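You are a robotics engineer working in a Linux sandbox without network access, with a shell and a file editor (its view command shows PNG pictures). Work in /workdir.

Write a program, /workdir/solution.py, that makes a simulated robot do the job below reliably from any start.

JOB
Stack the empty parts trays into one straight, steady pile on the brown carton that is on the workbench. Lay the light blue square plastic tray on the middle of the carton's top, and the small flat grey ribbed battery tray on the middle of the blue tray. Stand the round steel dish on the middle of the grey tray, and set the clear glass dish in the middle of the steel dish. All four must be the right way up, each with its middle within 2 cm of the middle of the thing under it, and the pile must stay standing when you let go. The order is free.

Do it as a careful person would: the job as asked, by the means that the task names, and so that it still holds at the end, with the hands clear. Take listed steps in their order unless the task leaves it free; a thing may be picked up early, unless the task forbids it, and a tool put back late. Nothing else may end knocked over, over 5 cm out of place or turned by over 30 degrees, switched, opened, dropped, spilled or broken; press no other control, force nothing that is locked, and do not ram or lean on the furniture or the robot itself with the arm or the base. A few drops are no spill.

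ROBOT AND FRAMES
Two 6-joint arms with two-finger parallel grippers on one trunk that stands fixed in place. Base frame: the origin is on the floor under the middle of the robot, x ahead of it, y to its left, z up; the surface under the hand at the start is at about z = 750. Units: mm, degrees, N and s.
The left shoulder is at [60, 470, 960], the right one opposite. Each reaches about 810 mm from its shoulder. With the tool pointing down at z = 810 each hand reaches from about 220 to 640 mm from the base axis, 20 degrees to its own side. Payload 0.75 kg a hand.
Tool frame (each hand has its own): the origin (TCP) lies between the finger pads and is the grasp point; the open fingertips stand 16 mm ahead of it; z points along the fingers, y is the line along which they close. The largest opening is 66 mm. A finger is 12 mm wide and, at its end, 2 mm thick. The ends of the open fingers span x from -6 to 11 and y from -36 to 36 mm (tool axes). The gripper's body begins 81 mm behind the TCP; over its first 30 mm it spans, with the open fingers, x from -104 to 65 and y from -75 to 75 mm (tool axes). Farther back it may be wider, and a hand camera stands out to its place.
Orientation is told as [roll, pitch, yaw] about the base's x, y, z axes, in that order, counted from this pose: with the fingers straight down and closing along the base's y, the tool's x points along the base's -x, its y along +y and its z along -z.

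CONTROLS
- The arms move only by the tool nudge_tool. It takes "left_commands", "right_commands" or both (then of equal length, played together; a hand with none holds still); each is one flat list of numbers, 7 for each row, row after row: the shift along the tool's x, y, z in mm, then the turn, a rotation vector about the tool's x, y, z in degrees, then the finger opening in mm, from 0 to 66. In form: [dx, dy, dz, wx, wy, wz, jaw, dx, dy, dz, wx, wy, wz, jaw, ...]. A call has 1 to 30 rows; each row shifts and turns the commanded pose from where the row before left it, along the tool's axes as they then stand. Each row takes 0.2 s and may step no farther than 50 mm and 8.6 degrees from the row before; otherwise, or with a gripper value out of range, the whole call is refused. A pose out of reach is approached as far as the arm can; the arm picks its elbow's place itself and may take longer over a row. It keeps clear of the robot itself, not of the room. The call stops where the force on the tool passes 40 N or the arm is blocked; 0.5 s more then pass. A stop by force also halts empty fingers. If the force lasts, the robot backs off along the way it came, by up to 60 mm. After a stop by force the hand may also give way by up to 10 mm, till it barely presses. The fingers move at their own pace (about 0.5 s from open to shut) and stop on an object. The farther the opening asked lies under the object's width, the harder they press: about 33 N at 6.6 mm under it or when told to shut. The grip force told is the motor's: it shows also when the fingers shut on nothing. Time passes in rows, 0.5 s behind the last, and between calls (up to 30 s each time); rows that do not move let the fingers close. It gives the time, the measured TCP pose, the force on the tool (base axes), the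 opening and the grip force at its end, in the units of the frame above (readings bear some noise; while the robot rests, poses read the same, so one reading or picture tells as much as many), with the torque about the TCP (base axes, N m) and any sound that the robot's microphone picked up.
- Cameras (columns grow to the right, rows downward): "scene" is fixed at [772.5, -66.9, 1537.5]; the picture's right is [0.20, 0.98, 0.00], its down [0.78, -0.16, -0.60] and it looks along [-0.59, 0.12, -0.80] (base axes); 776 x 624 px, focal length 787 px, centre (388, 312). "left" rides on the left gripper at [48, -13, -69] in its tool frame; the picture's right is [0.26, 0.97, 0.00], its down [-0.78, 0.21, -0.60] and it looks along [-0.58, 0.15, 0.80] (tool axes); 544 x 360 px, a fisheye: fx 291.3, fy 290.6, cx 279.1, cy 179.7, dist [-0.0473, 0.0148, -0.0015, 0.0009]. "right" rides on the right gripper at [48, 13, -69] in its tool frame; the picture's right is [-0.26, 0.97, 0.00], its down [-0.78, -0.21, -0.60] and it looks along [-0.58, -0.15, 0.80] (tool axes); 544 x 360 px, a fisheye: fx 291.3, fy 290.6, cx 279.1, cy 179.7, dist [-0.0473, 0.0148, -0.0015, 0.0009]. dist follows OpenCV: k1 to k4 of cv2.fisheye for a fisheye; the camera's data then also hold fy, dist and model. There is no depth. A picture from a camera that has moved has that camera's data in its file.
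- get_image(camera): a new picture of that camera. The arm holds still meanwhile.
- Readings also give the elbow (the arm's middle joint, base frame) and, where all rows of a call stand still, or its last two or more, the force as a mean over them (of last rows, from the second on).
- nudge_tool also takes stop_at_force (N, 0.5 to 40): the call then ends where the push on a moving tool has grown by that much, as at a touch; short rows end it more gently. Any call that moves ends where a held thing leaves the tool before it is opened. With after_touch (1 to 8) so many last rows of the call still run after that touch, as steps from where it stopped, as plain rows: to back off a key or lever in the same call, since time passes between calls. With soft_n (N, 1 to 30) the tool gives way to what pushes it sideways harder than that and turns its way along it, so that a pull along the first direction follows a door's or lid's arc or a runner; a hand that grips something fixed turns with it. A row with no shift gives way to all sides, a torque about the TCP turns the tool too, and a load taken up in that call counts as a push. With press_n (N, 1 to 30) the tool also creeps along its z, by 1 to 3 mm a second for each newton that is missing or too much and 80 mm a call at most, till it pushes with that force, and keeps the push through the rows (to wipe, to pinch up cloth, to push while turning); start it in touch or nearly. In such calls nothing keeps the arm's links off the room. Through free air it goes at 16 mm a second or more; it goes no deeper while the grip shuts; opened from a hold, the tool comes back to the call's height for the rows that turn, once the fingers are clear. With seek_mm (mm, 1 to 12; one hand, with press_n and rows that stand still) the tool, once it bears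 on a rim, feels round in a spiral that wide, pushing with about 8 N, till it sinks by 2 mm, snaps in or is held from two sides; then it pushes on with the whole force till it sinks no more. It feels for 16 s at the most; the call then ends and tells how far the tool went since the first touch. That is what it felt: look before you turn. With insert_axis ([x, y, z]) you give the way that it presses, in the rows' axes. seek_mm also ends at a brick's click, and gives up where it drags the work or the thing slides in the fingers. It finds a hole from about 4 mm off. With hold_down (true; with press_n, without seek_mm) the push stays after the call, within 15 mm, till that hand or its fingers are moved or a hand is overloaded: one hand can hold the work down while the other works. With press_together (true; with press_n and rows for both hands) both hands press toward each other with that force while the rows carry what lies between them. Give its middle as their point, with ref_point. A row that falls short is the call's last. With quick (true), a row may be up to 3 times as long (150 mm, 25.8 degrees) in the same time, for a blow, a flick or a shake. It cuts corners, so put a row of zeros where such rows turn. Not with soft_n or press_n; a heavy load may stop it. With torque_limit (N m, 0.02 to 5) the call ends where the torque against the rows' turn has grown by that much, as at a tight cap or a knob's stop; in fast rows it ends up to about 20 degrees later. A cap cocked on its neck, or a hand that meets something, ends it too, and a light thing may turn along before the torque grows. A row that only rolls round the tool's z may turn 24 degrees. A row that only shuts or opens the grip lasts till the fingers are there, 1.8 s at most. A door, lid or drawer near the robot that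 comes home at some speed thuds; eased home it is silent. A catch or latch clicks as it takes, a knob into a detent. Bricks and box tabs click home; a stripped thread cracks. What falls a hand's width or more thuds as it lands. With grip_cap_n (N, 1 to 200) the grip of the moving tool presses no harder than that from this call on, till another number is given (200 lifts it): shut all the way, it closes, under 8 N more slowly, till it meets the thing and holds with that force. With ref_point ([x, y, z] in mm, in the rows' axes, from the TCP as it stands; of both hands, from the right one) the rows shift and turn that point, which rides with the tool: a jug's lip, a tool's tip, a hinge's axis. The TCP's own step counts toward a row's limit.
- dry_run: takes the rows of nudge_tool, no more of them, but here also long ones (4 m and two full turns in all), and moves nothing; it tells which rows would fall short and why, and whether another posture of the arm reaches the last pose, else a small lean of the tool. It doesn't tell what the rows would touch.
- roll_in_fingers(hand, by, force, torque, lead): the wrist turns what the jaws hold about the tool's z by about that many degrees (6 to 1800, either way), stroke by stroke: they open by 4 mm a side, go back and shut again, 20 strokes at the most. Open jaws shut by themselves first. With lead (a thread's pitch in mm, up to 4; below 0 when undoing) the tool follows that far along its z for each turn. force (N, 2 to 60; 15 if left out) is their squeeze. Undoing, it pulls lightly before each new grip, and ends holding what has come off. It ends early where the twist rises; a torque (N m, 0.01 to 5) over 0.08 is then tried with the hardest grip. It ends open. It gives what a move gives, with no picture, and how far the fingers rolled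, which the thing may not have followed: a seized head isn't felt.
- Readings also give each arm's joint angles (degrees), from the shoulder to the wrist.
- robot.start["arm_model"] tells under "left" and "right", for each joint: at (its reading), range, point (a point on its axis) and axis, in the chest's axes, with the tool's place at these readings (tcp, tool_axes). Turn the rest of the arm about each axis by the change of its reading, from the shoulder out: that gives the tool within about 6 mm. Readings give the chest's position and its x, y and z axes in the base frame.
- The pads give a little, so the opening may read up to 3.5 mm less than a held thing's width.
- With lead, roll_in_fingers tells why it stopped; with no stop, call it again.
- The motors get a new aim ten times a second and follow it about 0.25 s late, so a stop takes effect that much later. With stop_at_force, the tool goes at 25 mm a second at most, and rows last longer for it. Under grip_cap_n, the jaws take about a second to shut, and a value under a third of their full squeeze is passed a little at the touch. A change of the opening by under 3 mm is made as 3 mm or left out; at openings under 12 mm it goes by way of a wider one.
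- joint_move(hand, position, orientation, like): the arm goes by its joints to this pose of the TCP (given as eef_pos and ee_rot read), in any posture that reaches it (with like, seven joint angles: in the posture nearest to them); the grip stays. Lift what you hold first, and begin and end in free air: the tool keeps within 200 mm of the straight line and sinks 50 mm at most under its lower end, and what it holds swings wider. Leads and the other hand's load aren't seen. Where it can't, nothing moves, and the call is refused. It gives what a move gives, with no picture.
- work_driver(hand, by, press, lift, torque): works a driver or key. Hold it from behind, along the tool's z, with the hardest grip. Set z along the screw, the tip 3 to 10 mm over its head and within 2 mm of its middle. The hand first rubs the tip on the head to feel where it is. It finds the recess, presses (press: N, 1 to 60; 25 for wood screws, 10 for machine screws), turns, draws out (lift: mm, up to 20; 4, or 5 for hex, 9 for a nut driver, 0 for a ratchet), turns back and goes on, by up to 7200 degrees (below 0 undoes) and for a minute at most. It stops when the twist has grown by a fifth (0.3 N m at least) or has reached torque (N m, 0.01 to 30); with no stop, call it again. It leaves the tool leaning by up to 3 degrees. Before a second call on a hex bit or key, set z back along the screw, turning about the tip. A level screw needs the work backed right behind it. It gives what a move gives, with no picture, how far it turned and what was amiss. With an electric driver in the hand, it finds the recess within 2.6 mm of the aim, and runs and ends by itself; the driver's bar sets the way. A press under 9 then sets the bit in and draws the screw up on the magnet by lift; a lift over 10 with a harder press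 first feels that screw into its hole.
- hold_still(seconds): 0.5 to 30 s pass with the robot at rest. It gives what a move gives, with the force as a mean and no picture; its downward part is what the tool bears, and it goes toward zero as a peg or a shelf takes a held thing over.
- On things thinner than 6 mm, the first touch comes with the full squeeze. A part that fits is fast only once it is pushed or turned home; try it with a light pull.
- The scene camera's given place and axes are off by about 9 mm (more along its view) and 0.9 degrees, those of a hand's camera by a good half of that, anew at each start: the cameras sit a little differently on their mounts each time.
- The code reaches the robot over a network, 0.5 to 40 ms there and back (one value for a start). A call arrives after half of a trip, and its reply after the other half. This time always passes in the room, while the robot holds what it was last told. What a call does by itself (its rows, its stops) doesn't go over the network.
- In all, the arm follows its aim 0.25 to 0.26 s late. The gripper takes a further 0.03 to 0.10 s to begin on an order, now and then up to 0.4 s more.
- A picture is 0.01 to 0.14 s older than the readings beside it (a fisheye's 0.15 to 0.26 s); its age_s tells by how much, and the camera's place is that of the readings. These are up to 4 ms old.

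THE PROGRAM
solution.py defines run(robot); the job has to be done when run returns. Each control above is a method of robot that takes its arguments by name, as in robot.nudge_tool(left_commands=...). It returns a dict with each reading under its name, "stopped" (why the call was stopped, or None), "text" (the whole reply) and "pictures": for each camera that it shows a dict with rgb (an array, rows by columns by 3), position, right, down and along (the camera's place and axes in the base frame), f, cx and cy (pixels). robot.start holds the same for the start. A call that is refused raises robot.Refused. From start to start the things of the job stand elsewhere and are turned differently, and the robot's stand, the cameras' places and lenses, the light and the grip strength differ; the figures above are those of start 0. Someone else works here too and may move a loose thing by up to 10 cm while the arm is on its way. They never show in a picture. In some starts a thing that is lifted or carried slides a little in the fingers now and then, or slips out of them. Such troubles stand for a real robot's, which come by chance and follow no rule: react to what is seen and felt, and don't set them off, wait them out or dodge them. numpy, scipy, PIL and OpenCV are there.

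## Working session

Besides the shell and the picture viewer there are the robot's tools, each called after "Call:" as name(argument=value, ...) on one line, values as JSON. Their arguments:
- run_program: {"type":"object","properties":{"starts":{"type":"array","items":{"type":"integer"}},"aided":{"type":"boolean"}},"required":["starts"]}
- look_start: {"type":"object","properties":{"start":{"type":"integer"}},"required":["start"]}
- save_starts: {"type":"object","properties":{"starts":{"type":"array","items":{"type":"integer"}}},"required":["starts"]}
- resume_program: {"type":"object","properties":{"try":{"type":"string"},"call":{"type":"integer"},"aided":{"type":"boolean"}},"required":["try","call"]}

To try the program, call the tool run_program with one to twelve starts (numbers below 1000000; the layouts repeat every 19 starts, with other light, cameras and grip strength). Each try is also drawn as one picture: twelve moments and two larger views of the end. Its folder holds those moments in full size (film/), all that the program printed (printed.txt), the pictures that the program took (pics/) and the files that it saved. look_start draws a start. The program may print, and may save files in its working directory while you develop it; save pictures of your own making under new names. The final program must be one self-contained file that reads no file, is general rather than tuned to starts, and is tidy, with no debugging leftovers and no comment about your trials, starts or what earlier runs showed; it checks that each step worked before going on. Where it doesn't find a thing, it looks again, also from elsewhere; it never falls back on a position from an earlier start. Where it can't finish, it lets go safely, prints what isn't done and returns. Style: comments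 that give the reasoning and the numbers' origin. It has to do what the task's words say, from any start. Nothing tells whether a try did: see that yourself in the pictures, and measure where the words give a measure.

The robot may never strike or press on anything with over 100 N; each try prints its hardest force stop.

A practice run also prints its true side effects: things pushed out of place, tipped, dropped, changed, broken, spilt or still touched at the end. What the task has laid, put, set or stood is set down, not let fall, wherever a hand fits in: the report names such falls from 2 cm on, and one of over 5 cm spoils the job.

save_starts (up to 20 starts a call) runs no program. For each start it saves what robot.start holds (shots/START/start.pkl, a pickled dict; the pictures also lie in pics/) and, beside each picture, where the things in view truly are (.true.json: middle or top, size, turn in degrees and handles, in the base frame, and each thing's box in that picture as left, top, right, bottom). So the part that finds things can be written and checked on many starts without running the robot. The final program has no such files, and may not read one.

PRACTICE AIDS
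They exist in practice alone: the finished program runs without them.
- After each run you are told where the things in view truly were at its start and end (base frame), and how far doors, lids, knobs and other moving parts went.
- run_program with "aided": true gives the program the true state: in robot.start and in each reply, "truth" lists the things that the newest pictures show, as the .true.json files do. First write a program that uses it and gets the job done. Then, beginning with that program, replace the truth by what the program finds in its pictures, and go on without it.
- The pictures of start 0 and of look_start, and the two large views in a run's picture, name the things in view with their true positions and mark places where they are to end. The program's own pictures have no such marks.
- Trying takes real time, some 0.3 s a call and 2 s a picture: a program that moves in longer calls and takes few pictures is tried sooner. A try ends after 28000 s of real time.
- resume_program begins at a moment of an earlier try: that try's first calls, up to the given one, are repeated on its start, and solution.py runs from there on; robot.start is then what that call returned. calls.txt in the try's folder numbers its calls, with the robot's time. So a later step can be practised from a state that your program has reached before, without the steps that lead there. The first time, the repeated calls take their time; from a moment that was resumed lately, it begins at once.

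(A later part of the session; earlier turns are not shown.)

```bash
cd /workdir; cat src/50_plan.py; cat src/20_things.py; sed -n 215,228p src/60_job.py; cat dev/trace.py; cat dev/build.sh
```

```text
# ---------------------------------------------------------------------------------------------------------------------
# Choosing arm and grasp. Costs are scaled so that each term is 1 where it begins to matter; inf is impossible.

LEANS = (5, 14, 22, 29, 35, 41, 47)         # of the hand along the wall: it reaches farther, but grips less deeply
PLATFORM_FRONT, PLATFORM_TOP = 185, 850     # x and z of the plate on which the arms stand

Plan = namedtuple('Plan', 'cost arm grasp way_out goal')
NO_PLAN = Plan(np.inf, None, None, None, None)


def grasp_pose(thing, arm, lean, wall):
    """The tool's pose in the thing's frame, and the direction up the wall in which the fingers come and go."""
    grip, side = thing.grip, level(0, 0, 0, wall)
    roll = turn([arm.sign * grip.slope, 0, 0])
    R = roll @ turn([0, -lean, 0]) @ DOWN
    # The middle of the part of the pads that bears goes on the wall, their lowest corner to the height of the tips.
    p = [-grip.back, -arm.sign * grip.walls[wall], 0] - R @ [3.5, 0, 15.3 - grip.depth / 2]
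    p[2] = grip.tip - min((R @ TIP_NEAR)[2], (R @ TIP_FAR)[2])
    return side @ Pose(R, p), side.R @ roll[:, 2]


def wrist_is_free(roll, bend, spin):
    """Well inside the joints' ranges, and not so straight that the forearm would have to whirl round."""
    return abs(roll) < 100 and bend > 18 and abs(spin) < 150


def strain(arm, tool):
    distance, roll, bend, spin = arm.posture(tool)
    if distance > REACH or not wrist_is_free(roll, bend, spin):
        return np.inf
    return (max(0, distance - 500) / 55) ** 2 + (max(0, 40 - bend) / 15) ** 2 + (roll / 80) ** 2 + (spin / 110) ** 2


def crowding(tool, opening, obstacles):
    """The cost of the hand coming nearer than 25 mm to the platform, the bench or another thing."""
    points = tool(np.vstack([HAND_BODY, *(on_finger(FINGER_WEDGE + FINGER_ROOT, opening, s) for s in (1, -1))]))
    gaps = [np.maximum(points[:, 0] - PLATFORM_FRONT, points[:, 2] - PLATFORM_TOP),
            points[:len(HAND_BODY), 2] - BENCH - 10]
    gap = np.concatenate(gaps + [thing.gap(pose, points) for thing, pose in obstacles]).min()
    return np.inf if gap < 3 else (max(0, 25 - gap) / 10) ** 2


def grasp_cost(arm, thing, pose, grasp, where):
    """The cost of having the thing in this grasp at pose, and 50 mm over it. What lies under it is no obstacle."""
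    cost = strain(arm, pose @ grasp)
    if cost == np.inf:
        return cost
    beside = [(other, at) for other, at in where.items() if other is not thing and at.beside(pose) > 40]
    return (cost + strain(arm, (pose @ grasp).raised(50))) / 2 + crowding(pose @ grasp, thing.grip.opening, beside)


def easy_way(arm, first, last):
    """Whether the straight way between two tool poses keeps the wrist bent and its joints in range."""
    height = max(first.p[2], last.p[2]) + 40
    first, last = (tool.raised(height - tool.p[2]) for tool in (first, last))
    way = last.minus(first)
    return all(wrist_is_free(*arm.posture(first.moved(part * way))[1:]) for part in (0.2, 0.4, 0.6, 0.8))


def distaste(arm, grasp, failed):
    """A grasp like one that has failed costs more, so that the same mishap is not repeated for ever."""
    return sum(0.7 for plan in failed if plan.arm is arm and np.linalg.norm(plan.grasp.minus(grasp)[3:]) < 25)


def best_plan(arms, thing, start, goals, where, failed=()):
    """The cheapest way to take the thing from start to one of the goals; arms and goals each come with a cost."""
    plans = []
    for (arm, handicap), lean in itertools.product(arms.items(), LEANS):
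        picks = [(grasp_cost(arm, thing, start, grasp, where) + distaste(arm, grasp, failed), grasp, way_out)
                 for grasp, way_out in (grasp_pose(thing, arm, lean, wall) for wall in thing.grip.walls)]
        plans += [Plan(cost + grasp_cost(arm, thing, goal, grasp, where) + extra + handicap + (lean / 28) ** 2,
                       arm, grasp, way_out, goal)
                  for cost, grasp, way_out in sorted(picks, key=lambda pick: pick[0])[:3] if cost < np.inf
                  for goal, extra in goals]
    for plan in sorted(plans, key=lambda plan: plan.cost):
        if plan.cost < np.inf and easy_way(plan.arm, start @ plan.grasp, plan.goal @ plan.grasp):
            return plan
    return NO_PLAN


def seats(thing, under):
    """The poses in which the thing sits on the middle of the one under it, which has the pose given."""
    # The grey tray, 84 mm long, fits into the blue one (96 x 82 mm inside) only lengthwise.
    yaws = (under.yaw + 90, under.yaw - 90) if thing is GREY else under.yaw + np.arange(0, 360, 15)
    return [level(*under.p[:2], under.p[2] + thing.under.seat, yaw) for yaw in yaws]


def look_pose(arm, point, distance, swing):
    """The steepest tool pose in reach that has the point at that distance from the camera, clear of the fingers."""
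    for lean in (10, 20, 30, 40):
        R = turn([0, 0, arm.azimuth(point) + swing * arm.sign]) @ turn([0, -lean, 0]) @ DOWN
        tool = Pose(R, point - R @ (arm.mount.p + distance * np.array([-0.4, 0.1 * arm.sign, 0.91])))
        if np.linalg.norm(arm.wrist(tool)) < REACH - 15:
            break
    return tool


# ---------------------------------------------------------------------------------------------------------------------
# The things. Each has its frame in the middle of its underside; the sizes are measured on the things.

# An edge is a table of points: x, y, z, the edge's direction, and how it looks. Edges run anticlockwise, so that
# "inside" is on their left. The looks: any contrast; bluer inside than the wood or cardboard outside; darker
# inside; a thin dark line.
ANY, BLUER, DARKER, LINE = range(4)


def segment(a, b, look=ANY, step=3):
    a, b = np.array(a, float), np.array(b, float)
    length = np.linalg.norm(b - a)
    n = max(2, round(length / step))
    points = a + (b - a) * ((np.arange(n) + 1) / (n + 1))[:, None]
    return np.column_stack([points, np.tile((b - a) / length, (n, 1)), np.full(n, look)])


def circle(radius, z, look=ANY, n=90):
    a = np.arange(n) * 2 * np.pi / n
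    c, s, one = np.cos(a), np.sin(a), np.ones(n)
    return np.column_stack([radius * c, radius * s, z * one, -s, c, 0 * one, look * one])


def corners(hx, hy):
    return [(hx, -hy), (hx, hy), (-hx, hy), (-hx, -hy)]


def rectangle(hx, hy, z, look=ANY, step=3):
    c = corners(hx, hy)
    return np.vstack([segment((*c[i - 1], z), (*c[i], z), look, step) for i in range(4)])


def box_edges(eye, half, heights, look):
    """A box's outline as seen from eye, and the top edges inside it; heights are those of its x and its y sides."""
    c = corners(*half)
    facing = [eye[0] > half[0], eye[1] > half[1], eye[0] < -half[0], eye[1] < -half[1]]
    z = [0 if facing[i] else heights[i % 2] for i in range(4)]
    outline = [segment((*c[i], z[i]), (*c[(i + 1) % 4], z[i]), look) for i in range(4)]
    outline += [segment((*c[i], z[i - 1]), (*c[i], z[i]), look) for i in range(4) if abs(z[i] - z[i - 1]) > 10]
    creases = [segment((*c[i], heights[i % 2]), (*c[(i + 1) % 4], heights[i % 2])) for i in range(4) if facing[i]]
    return outline, creases


Grip = namedtuple('Grip', [
    'walls',    # where it can be pinched: direction of the wall -> its distance from the middle
    'back',     # how far along the wall, toward the robot, the fingers are set from its middle
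    'slope',    # the wall's slope from upright; the hand is rolled by as much, so that the thing hangs level
    'tip',      # height of the fingertips over the thing's underside
    'depth',    # how far they then are below the top of the wall
    'opening',  # of the jaws on the way down: about 10 mm of room on each side of the wall
    'shut',     # the opening asked for: far enough under the width for the full squeeze
    'width',    # the range in which the opening reads when the wall is held; empty jaws read 0
])


class Thing:
    """A part of the pile.

    half, height: half its length and width (or its radius), and its height.
    seat: how far over its underside the next layer comes to rest.
    top: its upper edges, by which it is first spotted.
    edges(eye, piled): the edges that show from eye; in the pile or in the hand the background is not known.
    blueness: the range of log(blue / red) on it, less that of the wood, wide enough for light and shade.
    blur: how well its edges are defined, in mm.
    sure: the least score that counts as seeing it where it is expected; clean edges allow a higher bar.
    """
    round = False
    under = None
    blur = 0.5
    sure = 0.48

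    def __str__(self):
        return self.name

    @property
    def radius(self):
        return self.half[0] if self.round else np.hypot(*self.half)

    def body(self, pose):
        """Points whose convex hull is the thing."""
        if self.round:
            outline = circle(self.half[0], 0, n=24)[:, :2]
        else:
            outline = [*corners(*self.half), *rectangle(*self.half, 0, step=15)[:, :2]]
        return pose([(x, y, z) for x, y in outline for z in (0, self.height)])

    def gap(self, pose, points):
        """How far each point lies outside the thing, sideways or above."""
        q = pose.inv()(points)
        side = np.hypot(q[:, 0], q[:, 1]) - self.half[0] if self.round else (np.abs(q[:, :2]) - self.half).max(1)
        return np.maximum(side, q[:, 2] - self.height)


class Carton(Thing):
    name, half, height, seat = 'carton', (55, 75), 50, 50
    top = rectangle(55, 75, 50, step=1.5)
    blueness = (-0.7, 0.02)

    def edges(self, eye, piled):
        outline, creases = box_edges(eye, self.half, (50, 50), ANY)
        return np.vstack(outline + creases)


class BlueTray(Thing):
    """Its wall is 4 mm thick and stands only 5.5 mm over its floor, so the inner finger goes right down to that."""
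    name, half, height, seat = 'blue tray', (52, 45), 14, 8.5
    top = np.vstack([rectangle(52, 45, 14, step=1.5), rectangle(48, 41, 14, step=1.5)])
    blueness = (0.2, 1.2)
    sure = 0.62
    grip = Grip(walls={0: 43, 90: 50, 180: 43, 270: 50}, back=0, slope=0, tip=10.5, depth=5,
                opening=22, shut=0, width=(1.2, 6))

    def edges(self, eye, piled):
        outline, _ = box_edges(eye, (51.8, 44.8), (13.8, 13.8), BLUER)
        return np.vstack(outline + [rectangle(48, 41, 13.8, DARKER, 5)])


class GreyTray(Thing):
    """A 3 mm plate with five ribs. It is held across the inner three, which keeps the fingers within its outline
    and so clear of the blue tray's wall."""
    name, half, height, seat = 'grey tray', (32, 42), 8, 8
    top = np.vstack([segment((-32, y, 8), (32, y, 8), step=1.5) for y in (-41, -20.5, 0, 20.5, 41)]
                    + [segment((x, -42, 8), (x, 42, 8), step=1) for x in (-32, 32)])
    blueness = (0.12, 0.9)
    sure = 0.58
    grip = Grip(walls={0: 0, 180: 0}, back=15, slope=0, tip=5, depth=5, opening=60, shut=30, width=(38, 45))

    def edges(self, eye, piled):
        outline, _ = box_edges(eye, self.half, (3, 8), ANY if piled else BLUER)
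        # A rib is 2 mm thick, and it is its near edge that shows.
        ribs = [y + np.sign(eye[1] - y) for y in (-20.5, 0, 20.5)]
        return np.vstack(outline + [segment((-32, y, 8), (32, y, 8), step=6) for y in ribs])


class SteelDish(Thing):
    """Its wall flares, and the glass dish comes to rest on that wall, not on the bottom."""
    name, half, height, seat, round = 'steel dish', (45, 45), 25, 14.5, True
    top = circle(44.5, 25, n=180)
    blueness = (0.07, 1.2)
    grip = Grip(walls=dict.fromkeys(range(0, 360, 15), 42.5), back=0, slope=18.5, tip=10, depth=15,
                opening=26, shut=0, width=(0.25, 5))

    def edges(self, eye, piled):
        return circle(45, 25, ANY if piled else BLUER)


class GlassDish(Thing):
    """Only its rim shows, as a dark line. It is held high, so that the outer finger stays over the steel rim."""
    name, half, height, seat, round = 'glass dish', (42, 42), 32, None, True
    top = circle(41, 32, n=180)
    blueness = (-0.3, 0.28)
    blur = 1
    grip = Grip(walls=dict.fromkeys(range(0, 360, 15), 40.5), back=0, slope=2, tip=19, depth=13,
                opening=26, shut=0, width=(1, 6))

    def edges(self, eye, piled):
        return circle(40.5, 32, LINE)


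class Reel(Thing):
    """The blue tray may lie on it; afterwards it is in the hands' way."""
    name, half, height, round = 'wire reel', (36, 36), 40, True


ORDER = CARTON, BLUE, GREY, STEEL, GLASS = Carton(), BlueTray(), GreyTray(), SteelDish(), GlassDish()
BLUE.under, GREY.under, STEEL.under, GLASS.under = ORDER[:-1]
REEL = Reel()


        """
        under = self.where[thing.under]
        slack = 1 if self.tries[thing] < 3 else 1.6
        off, high = found.pose.beside(under), found.pose.p[2] - under.p[2] - thing.under.seat
        return (found.score > 0.45 and off < 10 * slack and abs(high) < 5 * slack
                and found.pose.tilt < (8 if thing is GLASS else 4.5) * slack)

    # Planning.

    def seat_goals(self, thing):
        """The thing's seats with their costs. The blue tray's yaw fixes that of the grey one, so it also bears the
        cost of bringing that; and it had best lie square with the carton, as every sixth seat does."""
        goals = seats(thing, self.where[thing.under])
        if thing is not BLUE or GREY not in self.where:


# ---- development trace ----
import pickle, time, traceback
RELEASE = False
np.set_printoptions(precision=1, suppress=True, linewidth=200)
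_LOG = open('log.txt', 'w'); _S = {'truth': None, 't': 0, 'n': 0, 'k': -1, 'job': None, 'views': []}
_NAME = {BLUE: 'board holder', GREY: 'battery tray', STEEL: 'steel parts dish', GLASS: 'glass dish', CARTON: 'sensor board carton'}
def _log(*a): print('%5.0f #%d' % (_S['t'], _S['n']), *a, file=_LOG, flush=True)
def _true(thing):
    for t in _S['truth'] or []:
        if t['name'] == _NAME.get(thing): return t
def _vs(thing, pose):
    t = _true(thing)
    if not t: return 'at %s y%.0f t%.1f' % (pose.p, pose.yaw, pose.tilt)
    return 'err %s yaw %.0f tilt %.1f/%d' % (pose([0, 0, thing.height / 2]) - t['centre'], 0 if thing.round else wrap(pose.yaw - t['yaw'], 180), pose.tilt, t['tilt'])
class _Spy:
    def __init__(s, r): s.r = r; s.start = r.start; s.Refused = r.Refused
    def __getattr__(s, k):
        f = getattr(s.r, k)
        def g(**kw):
            o = f(**kw); _S['n'] += 1; _S['k'] += k == 'get_image'
            _S['truth'] = o.get('truth', _S['truth']); _S['t'] = o.get('t', _S['t'])
            if k == 'nudge_tool':
                _S['reply'] = o
                if o['stopped']: _log('STOPPED', o['stopped'])
                side = 'left' if 'left_commands' in kw else 'right'
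                if np.linalg.norm(o[side + '_ft_force']) > 33: _log('   force', o[side + '_ft_force'])
            return o
        return g
def _wrap(cls, name, before=None, after=None):
    f = getattr(cls, name)
    def g(self, *a, **k):
        if before: before(self, *a, **k)
        o = f(self, *a, **k)
        if after: after(self, o, *a, **k)
        return o
    setattr(cls, name, g)
_track = track
def track(view, thing, belief, piled=False, starts=()):
    o = _track(view, thing, belief, piled, starts); expected = belief.pose
    job = _S['job']; role = 'hold' if job.held and job.held.thing is thing else 'track'
    _log('  ', role + ('*' if len(starts) > 9 else '+' if role == 'hold' and starts else ''), thing, '%.2f %.2f s%.0f' % (o.score, o.seen, o.surprise), o.pose.minus(expected), _vs(thing, o.pose), 'sp%.1f' % np.sqrt(np.linalg.eigvalsh(np.linalg.inv(o.weight)[:2, :2]).max()))
    _S['views'].append((_S['n'], thing.name, (view.camera.R, view.camera.p), (expected.R, expected.p), (o.pose.R, o.pose.p), np.packbits(view.hidden), (piled, view.wood, role), belief.weight, _true(thing), _S['k']))
    return o
def _sight(self, o, view, thing):
    _log('   sight', thing, ' | '.join('%.2f %.2f z%d %s' % (f.score, f.seen, z, _vs(thing, f.pose)) for f, z in o[:1] + [x for x in o if x[0].pose.beside(o[0][0].pose) > 8][:1]))
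    _S['views'].append((_S['n'], thing.name, (view.camera.R, view.camera.p), None, None, np.packbits(view.hidden), view.wood, None, _true(thing), _S['k']))
_wrap(Job, 'sightings', after=_sight)
def _plan(self, p, thing, *a):
    if p.arm is None: return _log('PLAN', thing, 'NONE')
    a, b = p.arm.posture(self.where[thing] @ p.grasp), p.arm.posture(p.goal @ p.grasp)
    _log('PLAN', thing, p.arm.side, '%.1f' % p.cost, 'lean %.0f' % np.degrees(np.arctan2(abs(p.grasp.R[2, 0]), abs(p.grasp.R[2, 2]))), np.round(a), np.round(b), 'goal', p.goal.p, '%.0f' % p.goal.yaw)
_wrap(Job, 'plan', after=_plan)
_wrap(Job, 'vantage', after=lambda self, o, goal: _log('vantage', (o @ self.held.pose).p - goal.p))
for _n in ('pick', 'line_up', 'lower', 'let_go', 'inspect_pile', 'find', 'set_aside'):
    _wrap(Job, _n, before=(lambda n: lambda self, *a: _log(n))(_n))
def _state(self, o, *a):
    out = []
    for th in self.pile:
        t = _true(th)
        if t: out.append('%s %s t%d' % (th.name[:5], np.array(t['centre']) - [0, 0, th.height / 2], t['tilt']))
    _log('PILE', *out)
_wrap(Job, 'inspect_pile', after=_state)
_wrap(Arm, 'set_jaw', after=lambda self, o, jaw: _log('   jaw', jaw, self.opening, _S['reply'][self.side + '_finger_force'], 'bias', self.bias))
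def _moved(self, o, pose, jaw=None, speed=120, within=None, touching=False):
    e = self.tool.minus(pose)
    if touching or (within and np.linalg.norm(e[:3]) > 2) or np.linalg.norm(e[:3]) > 9: _log('   move', 'touch' if touching else '', e)
_wrap(Arm, 'move', after=_moved)
def _sent(self, o, *a, **k):
    if _S.get('release'):
        self.robot.get_image(camera=self.side); t = _true(_S['release'][0])
        _log('   release', self.tool.minus(_S['release'][1]), 'w', self.opening, t and (t['centre'], t['tilt']), _S['reply'][self.side + '_ft_force'])
if RELEASE:
    _wrap(Arm, 'send', after=_sent)
    _wrap(Job, 'let_go', before=lambda self, z: _S.update(release=(self.held.thing, self.held.arm.tool)) or _sent(self.held.arm, 0), after=lambda *a: _S.update(release=None))
_print = print
def print(*a, **k):
    if 'file' not in k: _log('PRINT', *a)
    _print(*a, **k)
def run(robot):
    t0 = time.process_time()
    try: _S['job'] = Job(_Spy(robot)); _S['job'].run()
    except Exception: _log(traceback.format_exc()); raise
    finally: _log('cpu %.0f' % (time.process_time() - t0)); pickle.dump((_S['views'], {k: {a: b for a, b in v.items() if a != 'rgb'} for k, v in robot.start['pictures'].items()}), open('views.pkl', 'wb'))
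_JL = open('joints.txt', 'w'); _send = Arm.send
def _sendlog(self, pose, jaw=None, speed=120, rest=1):
    q0 = self.q.copy(); a0 = self.inverse(self.command, self.q); p0 = self.tool.p
    try: _send(self, pose, jaw, speed, rest)
    finally:
        a = self.inverse(pose, self.q)
        _print(_S['n'], self.side, speed, *np.round(np.r_[q0, a0, a, self.q, self.lag.ravel(), self.tool.p - p0], 2), file=_JL, flush=True)
Arm.send = _sendlog
#!/bin/sh
cd /workdir; if [ "$1" = final ]; then cat src/*.py > solution.py; else cat src/*.py dev/trace.py > solution.py; fi; python3 -m py_compile solution.py && wc -l solution.py
```

```bash
cd /workdir; cat src/30_vision.py; cat src/10_geometry.py | sed -n 1,88p; ls shots | tr '\n' ' '; ls dev
```

```text
# ---------------------------------------------------------------------------------------------------------------------
# Vision

WORKSPACE = np.array([[150, -560], [690, 560]])     # least and greatest x, y at which a hand can take something


def camera_of(picture):
    axes = np.column_stack([picture['right'], picture['down'], picture['along']])
    return Pose(Rotation.from_matrix(axes).as_matrix(), picture['position'])


def tints(colours):
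    """Lightness, blueness and greenness as logarithms, so that exposure and colour cast only add to them."""
    r, g, b = np.moveaxis(np.log(colours), -1, 0)
    return np.stack([(r + g + b) / 3, b - r, g - (r + b) / 2], -1)


class View:
    """A picture with its camera's pose, the tints of the wood in that camera, and a mask of what is hidden."""

    def __init__(self, picture, camera, wood=(0, 0, 0)):
        # The offset and the blur keep the grain of dark pixels out of the logarithms.
        self.rgb = cv2.GaussianBlur(picture['rgb'].astype(np.float32) + 16, (0, 0), 0.7)
        self.camera = camera
        self.f = np.array([picture['f'], picture.get('fy', picture['f'])])
        self.c = np.array([picture['cx'], picture['cy']])
        self.dist = picture['dist'] if picture.get('model') == 'fisheye' else None
        self.hidden = np.zeros(self.rgb.shape[:2], np.uint8)
        self.wood = wood

    def project(self, points):
        q = (points - self.camera.p) @ self.camera.R
        if self.dist is None:
            return self.c + self.f * q[..., :2] / np.maximum(q[..., 2:], 1)
        r = np.hypot(q[..., :1], q[..., 1:2]) + 1e-9
        a = np.arctan2(r, q[..., 2:])
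        return self.c + self.f * q[..., :2] / r * a * np.polyval([*self.dist[::-1], 1], a * a)

    def colours(self, px):
        px = px.astype(np.float32)
        return cv2.remap(self.rgb, px[..., 0], px[..., 1], cv2.INTER_LINEAR, borderMode=cv2.BORDER_REPLICATE)

    def free(self, px):
        """Which of the pixels lie in the picture and are not hidden."""
        h, w = self.hidden.shape
        ij = np.round(px).astype(int)
        inner = np.clip(ij, 3, [w - 4, h - 4])
        return (ij == inner).all(-1) & (self.hidden[inner[..., 1], inner[..., 0]] == 0)

    def tints_at(self, points):
        px = self.project(points)
        return tints(self.colours(px[None])[0])[self.free(px)]

    def without(self, *bodies):
        """A copy in which whatever lies behind these convex point sets, or within 3 pixels of them, is hidden."""
        view = copy.copy(self)
        view.hidden = self.hidden.copy()
        for points in bodies:
            hull = cv2.convexHull(np.clip(self.project(points), -3000, 3000).astype(np.int32))
            cv2.fillConvexPoly(view.hidden, hull, 1)
            cv2.polylines(view.hidden, [hull], True, 1, 7)
        return view

    def bench_tint(self):
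        """Most of the bench is bare, so the median of all but its dark parts is the wood."""
        seen = self.tints_at(np.array([(x, y, BENCH) for x in range(250, 650, 8) for y in range(-450, 450, 8)]))
        return np.median(seen[seen[:, 0] >= np.median(seen[:, 0]) - 0.3], axis=0)


def edge_peaks(view, px, normal, look, reach):
    """Looks up to reach pixels along each normal for edges of the right look; returns their offsets and strengths."""
    # Half-pixel steps. Each place is judged against what lies 3.5 pixels (7 steps) to either side of it.
    k = np.arange(-reach - 4, reach + 4.1, 0.5)
    at = px[:, None] + k[None, :, None] * normal[:, None]
    profile = view.colours(at)
    slope = ((profile[:, 2:] - profile[:, :-2]) / cv2.blur(profile, (21, 1))[:, 1:-1])[:, 6:-6]
    bluer = slope[..., 2] - slope[..., 0]
    light, blue, _ = np.moveaxis(tints(profile), -1, 0)
    brown_outside = np.clip((0.5 + view.wood[1] - blue[:, :-14]) / 0.2, 0, 1)
    left, right = light[:, :-14], light[:, 14:]
    line = (np.minimum(left, right) + (left + right) / 2) / 2 - light[:, 7:-7]
    response = np.choose(look.astype(int)[:, None], [np.sqrt((slope ** 2).mean(2) + bluer ** 2),
                                                     1.5 * bluer * brown_outside, -slope.mean(2), 0.5 * line])
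    a, b, c = response[:, :-2], response[:, 1:-1], response[:, 2:]
    peak = (b > a) & (b >= c) & (b > 0) & view.free(at[:, 8:-8])
    where = k[8:-8] + 0.25 * (a - c) / np.minimum(a - 2 * b + c, -1e-6) * peak
    # A change of 6 % a pixel, a little more than the wood's grain has, counts half. The strength levels off at 1,
    # so that a stark edge nearby does not outvote the faint one that is meant.
    return where, peak * b ** 2 / (b ** 2 + 0.06 ** 2)


# A weight is the inverse of a pose's 6 x 6 covariance. A fit's score is how well the edges in view lie on edges in
# the picture (0 to 1; about 0.8 on the thing itself, seldom over 0.5 on anything else), seen is the share of them
# in view, and surprise is the squared distance from the belief in standard deviations.
Belief = namedtuple('Belief', 'pose weight')
Fit = namedtuple('Fit', 'pose weight score seen surprise')


def believe(pose, sigma, frame=None):
    """A belief with these standard deviations along and about the frame's axes (upright at the pose if left out)."""
    frame = frame or level(*pose.p)
    levers = np.radians(np.cross(frame.R.T, pose.p - frame.p)).T
    G = np.block([[frame.R, levers], [np.zeros((3, 3)), frame.R]]) * sigma
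    return Belief(pose, np.linalg.inv(G @ G.T))


def loosened(weight, sigma):
    return np.linalg.inv(np.linalg.inv(weight) + np.diag(sigma) ** 2)


def spread(weight):
    """The standard deviation of the position in its least certain horizontal direction."""
    return np.sqrt(np.linalg.eigvalsh(np.linalg.inv(weight)[:2, :2]).max())


def fit(view, edges, blur, belief, pose, reaches):
    """Moves pose till the edges lie on those in the picture, searching less far (in pixels) in each round."""
    for reach in reaches:
        model = edges(pose.inv()(view.camera.p))
        free = view.free(view.project(pose(model[:, :3])))
        if free.sum() < 12:
            return Fit(pose, belief.weight, 0, 0, 0)
        points, along, look = pose(model[free, :3]), model[free, 3:6] @ pose.R.T, model[free, 6]
        px = view.project(points)
        normal = (view.project(points + 0.1 * along) - px)[:, ::-1] * [1, -1]
        normal /= np.linalg.norm(normal, axis=1, keepdims=True) + 1e-9
        where, strength = edge_peaks(view, px, normal, look, reach)
        by_shift = np.column_stack([((view.project(points + 0.1 * e) - px) * normal).sum(1) * 10 for e in np.eye(3)])
        J = np.hstack([by_shift, np.radians(np.cross(points - pose.p, by_shift))])
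        slack = blur * np.linalg.norm(by_shift, axis=1)
        pull = belief.weight @ belief.pose.minus(pose)
        step = np.zeros(6)
        # Each point is drawn to all the peaks near it, in a narrowing window. Neighbouring points err alike, so a
        # whole outline counts as only 25 measurements; a point without a fair peak counts for little.
        for part in np.linspace(0.6, 0.35, 8):
            window = np.hypot(part * reach, slack / 2)
            w = strength ** 2 * np.exp(-0.5 * ((where - (J @ step)[:, None]) / window[:, None]) ** 2)
            total = w.sum(1)
            trust = total / (total + 0.15) * 25 / len(model) / ((part * reach) ** 2 / 2 + slack ** 2)
            weight = J.T @ (J * trust[:, None]) + belief.weight
            step = np.linalg.solve(weight, J.T @ (trust * (w * where).sum(1) / (total + 1e-9)) + pull)
        pose = pose.moved(step)
    miss = (where - (J @ step)[:, None]) / np.hypot(0.9, slack / 2)[:, None]
    change = pose.minus(belief.pose)
    return Fit(pose, weight, (strength * np.exp(-0.5 * miss ** 2)).max(1).mean(), free.mean(),
               change @ belief.weight @ change)


def quality(found):
    """The score, lowered where little is in view, since a short piece of an outline fits in many places."""
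    return found.score * found.seen ** 0.35


def track(view, thing, belief, piled=False, starts=()):
    """The best fit close to a believed pose, with a bias to unsurprising ones; further fits begin at starts."""
    def edges(eye):
        return thing.edges(eye, piled)

    fits = [fit(view, edges, thing.blur, belief, belief.pose, (5, 4, 3))]
    fits += [fit(view, edges, thing.blur, belief, start, (14, 8, 5, 3, 3)) for start in (belief.pose, *starts)]
    return max(fits, key=lambda found: quality(found) - 0.008 * min(found.surprise, 15))


def around(pose, distance):
    return [pose.moved((distance * x, distance * y, 0)) for x, y in ((1, 0), (-1, 0), (0, 1), (0, -1))]


def likely_poses(view, thing, z, region=WORKSPACE, count=6):
    """Where in the region the thing's top edges match best, if it stands level at height z."""
    # The picture is redrawn as seen from above in the plane of those edges, at 1.5 mm a pixel. The match goes by the
    # direction of the edges there (as a doubled angle, which drops their sign), in steps of 3 mm and 5 degrees.
    xs, ys = (np.arange(low - thing.radius, high + thing.radius, 1.5) for low, high in np.transpose(region))
    px = view.project(np.stack(np.broadcast_arrays(xs[:, None], ys[None], z + thing.height), -1))
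    gx, gy = np.gradient(tints(view.colours(px))[..., :2] * view.free(px)[..., None], axis=(0, 1))
    inner = cv2.erode(view.free(px).astype(np.uint8), None)
    xx, yy, xy = ((a * b).sum(2) * inner for a, b in ((gx, gx), (gy, gy), (gx, gy)))
    field = np.dstack([xx - yy, 2 * xy]) / (xx + yy + 0.04 ** 2)[..., None]
    field = cv2.GaussianBlur(field, (0, 0), 1)[::2, ::2].astype(np.float32)
    yaws = np.arange(0, 1 if thing.round else 180, 5)
    half = int(thing.radius / 3) + 2
    match = []
    for yaw in yaws:
        R = turn([0, 0, yaw])
        cells, along = np.round(thing.top[:, :3] @ R[:2].T / 3).astype(int) + half, thing.top[:, 3:6] @ R[:2].T
        template = np.zeros((2 * half + 1, 2 * half + 1, 2), np.float32)
        np.add.at(template, tuple(cells.T), np.c_[along[:, 1] ** 2 - along[:, 0] ** 2, -2 * along.prod(1)])
        match.append(sum(cv2.filter2D(field[..., c], -1, template[..., c], borderType=cv2.BORDER_CONSTANT)
                         for c in (0, 1)))
    match = np.array(match)[:, half:-half, half:-half]
    for _ in range(count):
        a, i, j = np.unravel_index(match.argmax(), match.shape)
        yield level(xs[2 * (i + half)], ys[2 * (j + half)], z, yaws[a])
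        match[np.abs(wrap(yaws - yaws[a], 180)) < 30, max(0, i - 4):i + 5, max(0, j - 4):j + 5] = -np.inf


def has_its_colour(view, thing, pose):
    """Tells the thing from circuit boards, tools and cords of a like outline."""
    grid = np.mgrid[-1:1:19j, -1:1:19j].reshape(2, -1).T * thing.half * (0.6 if thing.round else 0.9)
    inside = view.tints_at(pose(np.c_[grid, np.full(len(grid), thing.height)]))
    if len(inside) < 15:
        return False
    light, blue, green = np.median(inside, axis=0)
    if thing is GLASS:
        # A magnifying glass is as round and as clear, but its rim is broad and black.
        rim = view.tints_at(pose(np.vstack([circle(r, thing.height)[:, :3] for r in range(36, 47, 2)])))
        if len(rim) and rim[:, 0].mean() < light - 0.45:
            return False
    if light > 5.52 and thing in (BLUE, STEEL):     # over 234 of 255: the colour is washed out
        return True
    return thing.blueness[0] < blue - view.wood[1] < thing.blueness[1] and abs(green - view.wood[2]) < 0.14


def search(view, thing, z, guesses, piled=False, load=()):
    """The plausible fits of the thing near these poses; load is what stands on it, as points in its own frame."""
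    def attempt(pose, reach):
        # Height and tilt are left loose, because the camera's own pose is off. A lone rim says too little on tilt.
        tilt = 0.7 if thing is GLASS else 3
        for reaches in ((reach, 8, 5), (3, 2)):
            belief = believe(level(*pose.p[:2], z, pose.yaw), (12, 12, 8, tilt, tilt, 6))
            rest = view.without(*(pose(body) for body in load))
            found = fit(rest, lambda eye: thing.edges(eye, piled), thing.blur, belief, pose, reaches)
            pose = found.pose
        return found

    def plausible(found):
        rest = view.without(*(found.pose(body) for body in load))
        return found.seen > 0.4 and found.pose.tilt < 12 and (piled or has_its_colour(rest, thing, found.pose))

    fits = list(filter(plausible, (attempt(pose, reach) for pose in guesses for reach in (8, 20))))
    if fits:
        # The best one may have caught on a neighbouring edge, so fit again from beside, before and behind it.
        best = max(fits, key=quality).pose
        best = level(*best.p, best.yaw)
        ray = 0.06 * (best.p - view.camera.p)
        again = best, *around(best, 7), best.moved(ray), best.moved(-ray)
        fits += filter(plausible, (attempt(pose, 10) for pose in again))
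    return [found for found in fits if found.score > 0.35]


def is_bare(view, centre, radius):
    """Whether nothing but wood shows in that circle on the bench, shadows aside."""
    points = np.vstack([circle(r, 0, n=int(r * 2))[:, :3] for r in np.arange(3, radius, 3)]) + centre
    seen = view.tints_at(points)
    if len(seen) < 0.8 * len(points):
        return False
    odd = (np.abs(seen[:, 1:] - view.wood[1:]) > [0.22, 0.1]).any(1) | (seen[:, 0] < np.median(seen[:, 0]) - 0.45)
    return odd.mean() < 0.01


"""Stacks the blue tray, the grey tray, the steel dish and the glass dish on the carton.

The arms' readings are off by millimetres and degrees, the scene camera by centimetres, and there is no depth.
So every thing is measured by fitting its known edges to a picture, and what decides is always seen in one
picture of the hand's camera: first the thing beside the fingers, then the held thing over the pile. Errors of
the readings shift both alike and drop out.

For each layer, from the bottom up: look at the pile and at the thing, choose arm and grasp, pinch a wall (the
things are all wider than the jaws open), look how it sits in the fingers, line it up, lower it till it stands,
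let go, and look whether it sits well. A step that fails raises Trouble; the hand is then freed and the layer is
begun again from what the cameras show.

Units are mm and degrees. Poses are in the base frame unless a comment says otherwise.
"""
import copy
import itertools
from collections import namedtuple

import cv2
import numpy as np
from scipy.spatial.transform import Rotation

BENCH = 750.0                       # height of the bench top
DOWN = np.diag([-1.0, 1.0, -1.0])   # the tool's axes at roll = pitch = yaw = 0


class Trouble(Exception):
    """A step did not work out; the message says what was seen or felt."""


# ---------------------------------------------------------------------------------------------------------------------
# Poses

def turn(vector):
    return Rotation.from_rotvec(vector, degrees=True).as_matrix()


def turn_of(R):
    return Rotation.from_matrix(R).as_rotvec(degrees=True)


def wrap(angle, period=360):
    return (angle + period / 2) % period - period / 2


class Pose:
    """A frame with axes R and origin p. Calling it maps points out of the frame."""

    def __init__(self, R, p):
        self.R, self.p = np.array(R, float), np.array(p, float)

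    def __matmul__(self, other):
        return Pose(self.R @ other.R, self.R @ other.p + self.p)

    def __call__(self, points):
        return np.asarray(points) @ self.R.T + self.p

    def inv(self):
        return Pose(self.R.T, -self.R.T @ self.p)

    def moved(self, step):
        """Shifted by step[:3] and turned about its own origin by step[3:], in outer axes."""
        return Pose(turn(step[3:]) @ self.R if len(step) > 3 else self.R, self.p + step[:3])

    def raised(self, height):
        return self.moved([0, 0, height])

    def minus(self, other):
        """The step that moves the other pose onto this one."""
        return np.r_[self.p - other.p, turn_of(self.R @ other.R.T)]

    def beside(self, other):
        """The horizontal distance."""
        return np.linalg.norm(self.p[:2] - other.p[:2])

    @property
    def yaw(self):
        return np.degrees(np.arctan2(self.R[1, 0] - self.R[0, 1], self.R[0, 0] + self.R[1, 1]))

    @property
    def tilt(self):
        return np.degrees(np.arccos(np.clip(self.R[2, 2], -1, 1)))


def level(x, y, z, yaw=0):
    return Pose(turn([0, 0, yaw]), [x, y, z])


0 1 10 11 12 13 14 15 16 17 18 19 2 20 21 22 23 24 25 26 27 28 29 3 30 31 32 33 34 35 36 37 38 4 5 6 7 8 9 base0.py
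bench_scene.py
bench_sight.py
build.sh
core.py
det0.pkl
det0.py
det1.py
dims.py
ed.py
exp1.py
exp2.py
exp3.py
expc.py
fingerfit.py
hyst.py
inject_a.py
inject_b.py
jl.py
kin0.py
lg.sh
lib.py
mont.py
mounts.pkl
plat.py
ring.py
show.py
sum.py
surv.pkl
surv.py
surv2.py
t1.py
t10.py
t11.py
t12.py
t13.py
t2.py
t4.py
t5.py
t6.py
t7.py
t8.py
t9.py
trace.py
views.py
zoom.py
```

```bash
cd /workdir; cat > dev/mont.py <<'E'
import sys
from PIL import Image, ImageDraw
# usage: mont.py cols width dir name name ...
cols, W = int(sys.argv[1]), int(sys.argv[2]); d = sys.argv[3]; names = sys.argv[4:]
ims = [Image.open((d + '/' + n if d != '-' else n) + ('' if n.endswith('.png') else '.png')).convert('RGB') for n in names]
ims = [im.resize((W, im.height * W // im.width)) for im in ims]
H = max(im.height for im in ims)
m = Image.new('RGB', (W * cols, H * ((len(ims) + cols - 1) // cols)))
for i, im in enumerate(ims):
    ImageDraw.Draw(im).text((3, 3), names[i][-24:], fill=(255, 0, 0)); m.paste(im, ((i % cols) * W, (i // cols) * H))
m.save('/tmp/m.png')
E
python3 dev/mont.py 3 500 runs/021_start118/pics 000_scene 004_scene 000_right 139_left 143_left 148_left 158_left 161_left 177_left
```

```text
(no output)
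```

View /tmp/m.png

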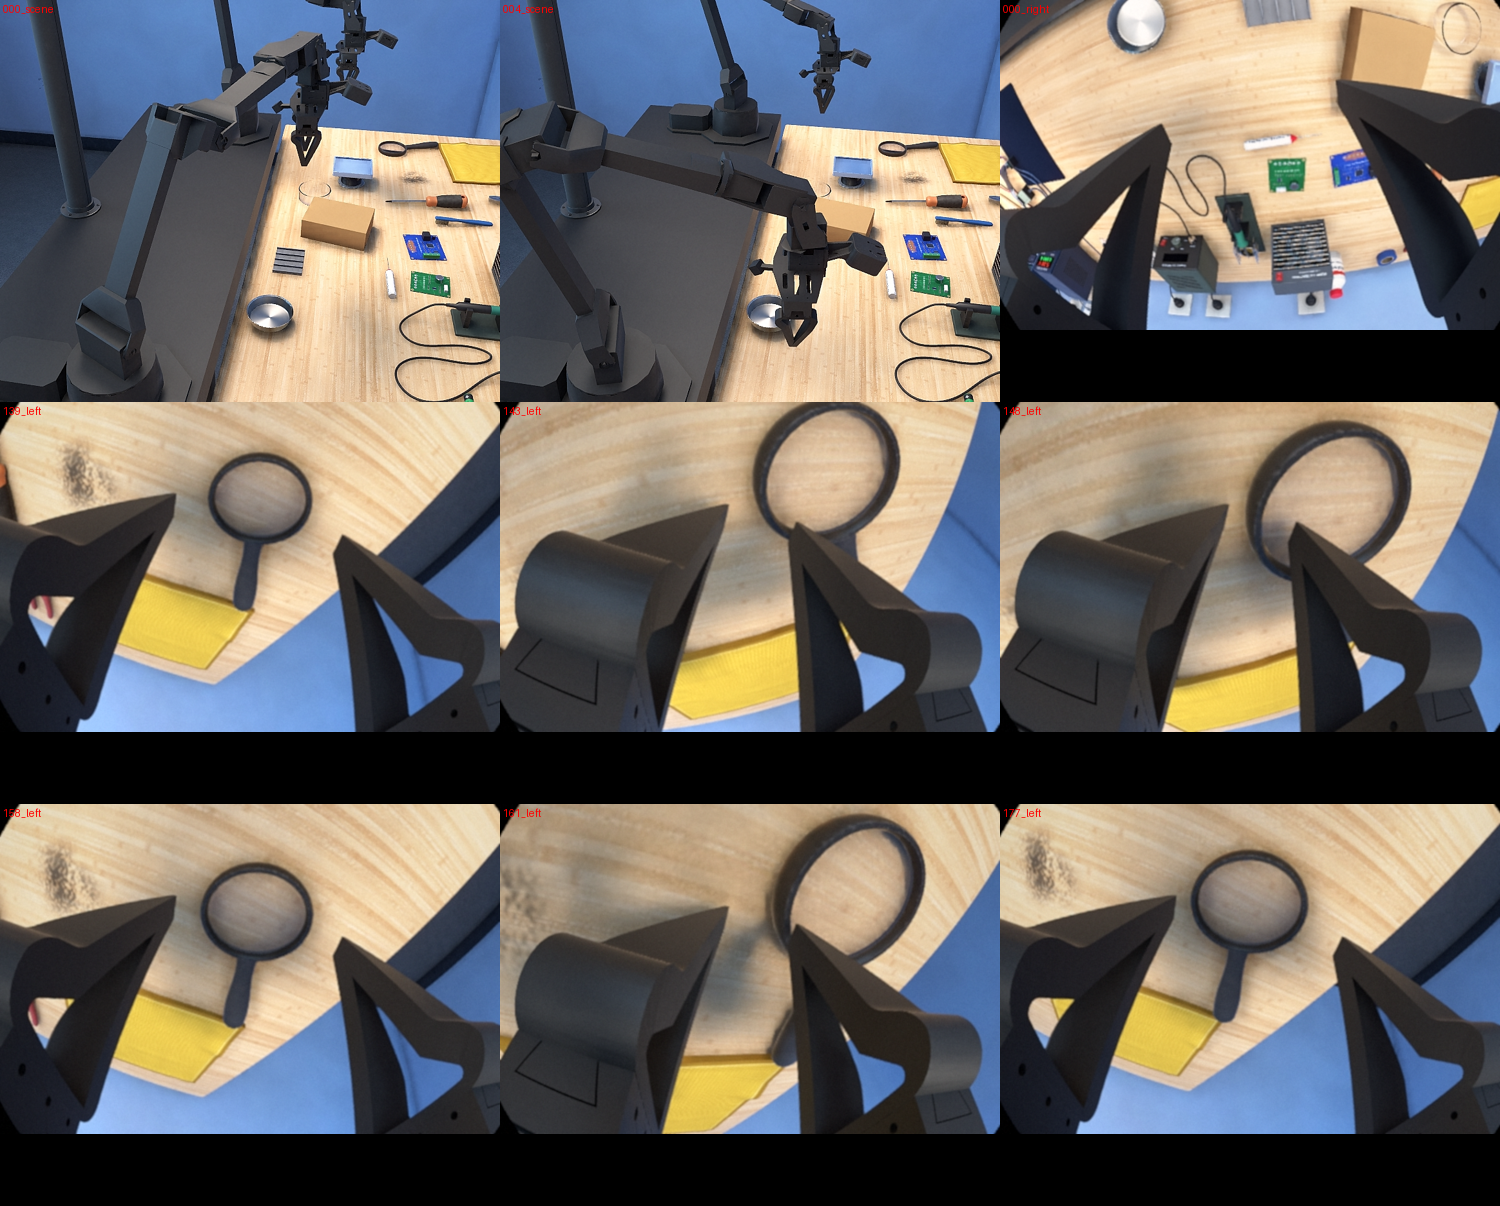

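Call:
save_starts(starts=[200,201,202,203,204,205,206,207,208,209,210,211,212,213,214,215,216,217,218,219])

```text
shots/200: start.pkl, pics/000_scene.true.json, pics/000_right.true.json, pics/000_left.true.json
shots/201: start.pkl, pics/000_scene.true.json, pics/000_right.true.json, pics/000_left.true.json
shots/202: start.pkl, pics/000_scene.true.json, pics/000_right.true.json, pics/000_left.true.json
shots/203: start.pkl, pics/000_scene.true.json, pics/000_right.true.json, pics/000_left.true.json
shots/204: start.pkl, pics/000_scene.true.json, pics/000_right.true.json, pics/000_left.true.json
shots/205: start.pkl, pics/000_scene.true.json, pics/000_right.true.json, pics/000_left.true.json
shots/206: start.pkl, pics/000_scene.true.json, pics/000_right.true.json, pics/000_left.true.json
shots/207: start.pkl, pics/000_scene.true.json, pics/000_right.true.json, pics/000_left.true.json
shots/208: start.pkl, pics/000_scene.true.json, pics/000_right.true.json, pics/000_left.true.json
shots/209: start.pkl, pics/000_scene.true.json, pics/000_right.true.json, pics/000_left.true.json
shots/210: start.pkl, pics/000_scene.true.json, pics/000_right.true.json, pics/000_left.true.json
shots/211: start.pkl, pics/000_scene.true.json, pics/000_right.true.json, pics/000_left.true.json
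shots/212: start.pkl, pics/000_scene.true.json, pics/000_right.true.json, pics/000_left.true.json
shots/213: start.pkl, pics/000_scene.true.json, pics/000_right.true.json, pics/000_left.true.json
shots/214: start.pkl, pics/000_scene.true.json, pics/000_right.true.json, pics/000_left.true.json
shots/215: start.pkl, pics/000_scene.true.json, pics/000_right.true.json, pics/000_left.true.json
shots/216: start.pkl, pics/000_scene.true.json, pics/000_right.true.json, pics/000_left.true.json
shots/217: start.pkl, pics/000_scene.true.json, pics/000_right.true.json, pics/000_left.true.json
shots/218: start.pkl, pics/000_scene.true.json, pics/000_right.true.json, pics/000_left.true.json
shots/219: start.pkl, pics/000_scene.true.json, pics/000_right.true.json, pics/000_left.true.json
```

Call:
save_starts(starts=[220,221,222,223,224,225,226,227,228,229,230,231,232,233,234,235,236,237,238,239])

```text
shots/220: start.pkl, pics/000_scene.true.json, pics/000_right.true.json, pics/000_left.true.json
shots/221: start.pkl, pics/000_scene.true.json, pics/000_right.true.json, pics/000_left.true.json
shots/222: start.pkl, pics/000_scene.true.json, pics/000_right.true.json, pics/000_left.true.json
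shots/223: start.pkl, pics/000_scene.true.json, pics/000_right.true.json, pics/000_left.true.json
shots/224: start.pkl, pics/000_scene.true.json, pics/000_right.true.json, pics/000_left.true.json
shots/225: start.pkl, pics/000_scene.true.json, pics/000_right.true.json, pics/000_left.true.json
shots/226: start.pkl, pics/000_scene.true.json, pics/000_right.true.json, pics/000_left.true.json
shots/227: start.pkl, pics/000_scene.true.json, pics/000_right.true.json, pics/000_left.true.json
shots/228: start.pkl, pics/000_scene.true.json, pics/000_right.true.json, pics/000_left.true.json
shots/229: start.pkl, pics/000_scene.true.json, pics/000_right.true.json, pics/000_left.true.json
shots/230: start.pkl, pics/000_scene.true.json, pics/000_right.true.json, pics/000_left.true.json
shots/231: start.pkl, pics/000_scene.true.json, pics/000_right.true.json, pics/000_left.true.json
shots/232: start.pkl, pics/000_scene.true.json, pics/000_right.true.json, pics/000_left.true.json
shots/233: start.pkl, pics/000_scene.true.json, pics/000_right.true.json, pics/000_left.true.json
shots/234: start.pkl, pics/000_scene.true.json, pics/000_right.true.json, pics/000_left.true.json
shots/235: start.pkl, pics/000_scene.true.json, pics/000_right.true.json, pics/000_left.true.json
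shots/236: start.pkl, pics/000_scene.true.json, pics/000_right.true.json, pics/000_left.true.json
shots/237: start.pkl, pics/000_scene.true.json, pics/000_right.true.json, pics/000_left.true.json
shots/238: start.pkl, pics/000_scene.true.json, pics/000_right.true.json, pics/000_left.true.json
shots/239: start.pkl, pics/000_scene.true.json, pics/000_right.true.json, pics/000_left.true.json
```

```bash
cd /workdir; cp -r src old/src_v6; cp solution.py old/solution_v6.py; cat dev/bench_scene.py; cat dev/bench_sight.py; cat dev/lib.py | head -40; cat dev/sum.py; cat dev/lg.sh; cat dev/ed.py; nproc
```

```text
exec(open('/workdir/dev/lib.py').read())
from multiprocessing import Pool
def one(n):
    st=Rb(n).start; pic=st['pictures']['scene']; v=View(pic,camera_of(pic)); v.wood=v.bench_tint(); T=truth(n); out=[]
    for thing in ORDER:
        job=Job.__new__(Job); job.pile=[CARTON]; job.handled=set(); job.where={}
        S=job.sightings(v,thing)
        good=[quality(f) for f,z in S if f.pose.beside(T[thing])<50 and abs(z-T[thing].p[2])<10]; bad=[(quality(f),f,z) for f,z in S if not(f.pose.beside(T[thing])<50 and abs(z-T[thing].p[2])<10)]
        g=max(good,default=0); b=bad[0] if bad else (0,); ok=S and S[0][0].pose.beside(T[thing])<50 and abs(S[0][1]-T[thing].p[2])<10
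        if not ok: out.append('%s good %.2f bad %.2f %s'%(thing.name[:5],g,b[0],b[0] and (b[1].pose.p-T[thing].p).round()))
    return n,out
with Pool(2) as p:
    for n,o in p.imap(one,range(39)):
        if o: print(n,*o,sep=' | ')
"""close looks with a perturbed camera: is the thing found, and is the best sighting the right one?"""
exec(open('/workdir/dev/views.py').read())
np.set_printoptions(precision=1,suppress=True,linewidth=200)
import os
from multiprocessing import Pool
def cases():
    out=[]
    for run in sorted(os.listdir('/workdir/runs')):
        if run[:3] not in sys.argv[1].split(','): continue
        seen={}
        V=load_views(run); layers=0
        for d in V:
            if d['kind']!='sight' or d['side']=='scene' or not d['truth']: continue
            t=d['truth']; c=np.array(t['centre'])
            if np.linalg.norm(d['view'].camera.p-c)>330: continue
            if d['thing'] is CARTON and any(e['n']==d['n'] and e['kind']=='track' for e in V): continue
            if seen.get(d['thing'],0)>=1 or (len(sys.argv)>3 and d['thing'].name[:4]!=sys.argv[3]): continue
            seen[d['thing']]=seen.get(d['thing'],0)+1
            out.append((run,d))
    return out
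C=cases()
def one(i):
    run,d=C[i]; t=d['truth']; thing=d['thing']; v=d['view']; rng=np.random.default_rng(i)
    T=level(*t['centre'][:2],t['foot_top_z'][0],t['yaw'])
    z=round(T.p[2]/10)*10
    F=[track(v,thing,believe(p,(12,12,8,4,4,6)),False,around(p,10)) for p in [T,*around(T,18)]]
    f=max(F,key=quality); rel=v.camera.inv()@f.pose
    if thing.round: f.pose.R[:]=turn(np.cross([0,0,1],f.pose.R[:,2])*57.3)@T.R; rel=v.camera.inv()@f.pose
    cam0=(T@rel.inv()) if thing is not GLASS else v.camera.moved(T.p-f.pose.p)
    res=[]
    for k in range(int(sys.argv[2])):
        s=1 if thing is CARTON else 0.5
        e=rng.normal(size=6)*[7,7,6,3*s,3*s,4]
        v.camera=cam0.moved(e); want=v.camera@cam0.inv()@T
        job=Job.__new__(Job); job.pile=[CARTON]; job.handled=set(); job.mirages=[]
        job.where={thing:level(*(T.p[:2]+rng.normal(size=2)*10),z,T.yaw)}
        t0=time.process_time(); S=job.sightings(v,thing); dt=time.process_time()-t0
        if not S: res.append('none'); continue
        g=S[0][0].pose; a=v.project(g([0,0,thing.height])); b=v.project(want([0,0,thing.height]))
        res.append('ok' if np.linalg.norm(a-b)<4 else 'WRONG%.0f/%.2f'%(np.linalg.norm(a-b),S[0][0].score))
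    return run,d['n'],thing.name,f.score,res,dt
with Pool(2) as p: R=p.map(one,range(len(C)))
tot={}
for run,n,name,sc,res,dt in R:
    a=tot.setdefault(name,[0,0,0]); a[0]+=res.count('ok'); a[1]+=len(res); a[2]=max(a[2],dt)
    if res.count('ok')<len(res): print(run,n,name,'%.2f'%sc,[r for r in res if r!='ok'])
print(tot)
import glob,pickle,json,time,sys
exec(''.join(open(f).read() for f in sorted(glob.glob('/workdir/src/*.py'))))
np.set_printoptions(precision=2,suppress=True,linewidth=200)
NAME={BLUE:'board holder',GREY:'battery tray',STEEL:'steel parts dish',GLASS:'glass dish',CARTON:'sensor board carton',REEL:'wire reel'}
class Rb:
    def __init__(s,n): s.start=pickle.load(open(f'/workdir/shots/{n}/start.pkl','rb'))
def truth(n):
    T={t['name']:t for c in('left','right','scene') for t in json.load(open(f'/workdir/shots/{n}/pics/000_{c}.true.json'))['things']}
    return {k:level(*T[v]['centre'][:2],T[v]['foot_top_z'][0],T[v]['yaw']) for k,v in NAME.items() if v in T}
"""compact summary of runs: python3 dev/sum.py 012 [-v]"""
import sys,glob,re,numpy as np
def vec(s): return np.array([float(x) for x in s.split()])
for d in sorted(glob.glob(f'/workdir/runs/{sys.argv[1]}*'),key=lambda d:int(d.split('start')[-1])):
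    L=open(d+'/log.txt').read().split('\n'); print('==',d.split('/')[-1],[l for l in L if l.strip()][-1].strip())
    hold=None;rel=None;n=0;plan='';sc={};pile=''
    for l in L:
        t=l.split(None,2)
        if len(t)<3 or not t[1].startswith('#'):
            if l.strip(): print('   ',l[:200])
            continue
        c,b=t[1],t[2]
        m=re.match(r'(hold[*+]?|track|sight) (carton|\w+ \w+) ([\d.]+) ([\d.]+).*?(?:err|at) \[(.*?)\](?: yaw (\S+) tilt (\S+))?',b)
        if b.startswith('PLAN'): plan=' '.join(b.split()[1:2]+b.split()[3:7])+(' RELAY' if ' 750. ]' in b or '750.]' in b else '')
        elif b=='pick': n=0;sc={};pick=None
        elif m:
            e=vec(m[5]); sc.setdefault(m[1][:4]+m[2][:2],[]).append(float(m[3]))
            if m[1]=='hold': hold=(e,m[7],c,float(m[3]))
            elif m[1].startswith('hold'):
                if float(m[3])>hold[3]+0.06: print('   ',c,'slid from %.2f'%hold[3],re.sub(' +',' ',b)[:110]); hold=(e,m[7],c)
            elif m[1]=='track' and hold and hold[2]==c: rel=(hold[0]-e)[:2];n+=1; tilt=hold[1]; hold=(*hold[:2],None)
        elif b=='lower' and rel is not None: print('  ',c,plan,'| looks',n,'rel',rel.round(1),'tilt',tilt,'|',' '.join('%s %.2f'%(k,min(v)) for k,v in sc.items())); rel=None
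        elif b.startswith(('PRINT','STOPPED','force','set_as')): print('   ',c,b[:150])
        elif b.startswith('PILE'): pile=b
    P=re.findall(r'(\w+) +\[(.*?)\] t(\d+)',pile); p=[vec(x[1]) for x in P]
    print('   END',' '.join('%s %.0f z%.1f t%s'%(P[i][0],np.linalg.norm((p[i]-p[i-1])[:2]),p[i][2],P[i][2]) for i in range(1,len(P))))
#!/bin/sh
# lg.sh run from to
awk -v a=$2 -v b=$3 '$2 ~ /^#/ {n=substr($2,2)+0; if(n>=a&&n<=b){$1="";print}}' /workdir/runs/$1/log.txt | sed 's/  */ /g; s/\[ /[/g; s/ tray//; s/ dish//; s/yaw 0 //' | cut -c1-135
def sub(f,a,b,n=1):
    s=open(f).read(); assert a in s,(f,a); open(f,'w').write(s.replace(a,b,n))
def between(f,a,b,new):
    s=open(f).read(); i=s.index(a); j=s.index(b,i); open(f,'w').write(s[:i]+new+s[j:])
T='src/20_things.py';V='src/30_vision.py';A='src/40_arm.py';P='src/50_plan.py';J='src/60_job.py';TR='dev/trace.py'
2
```

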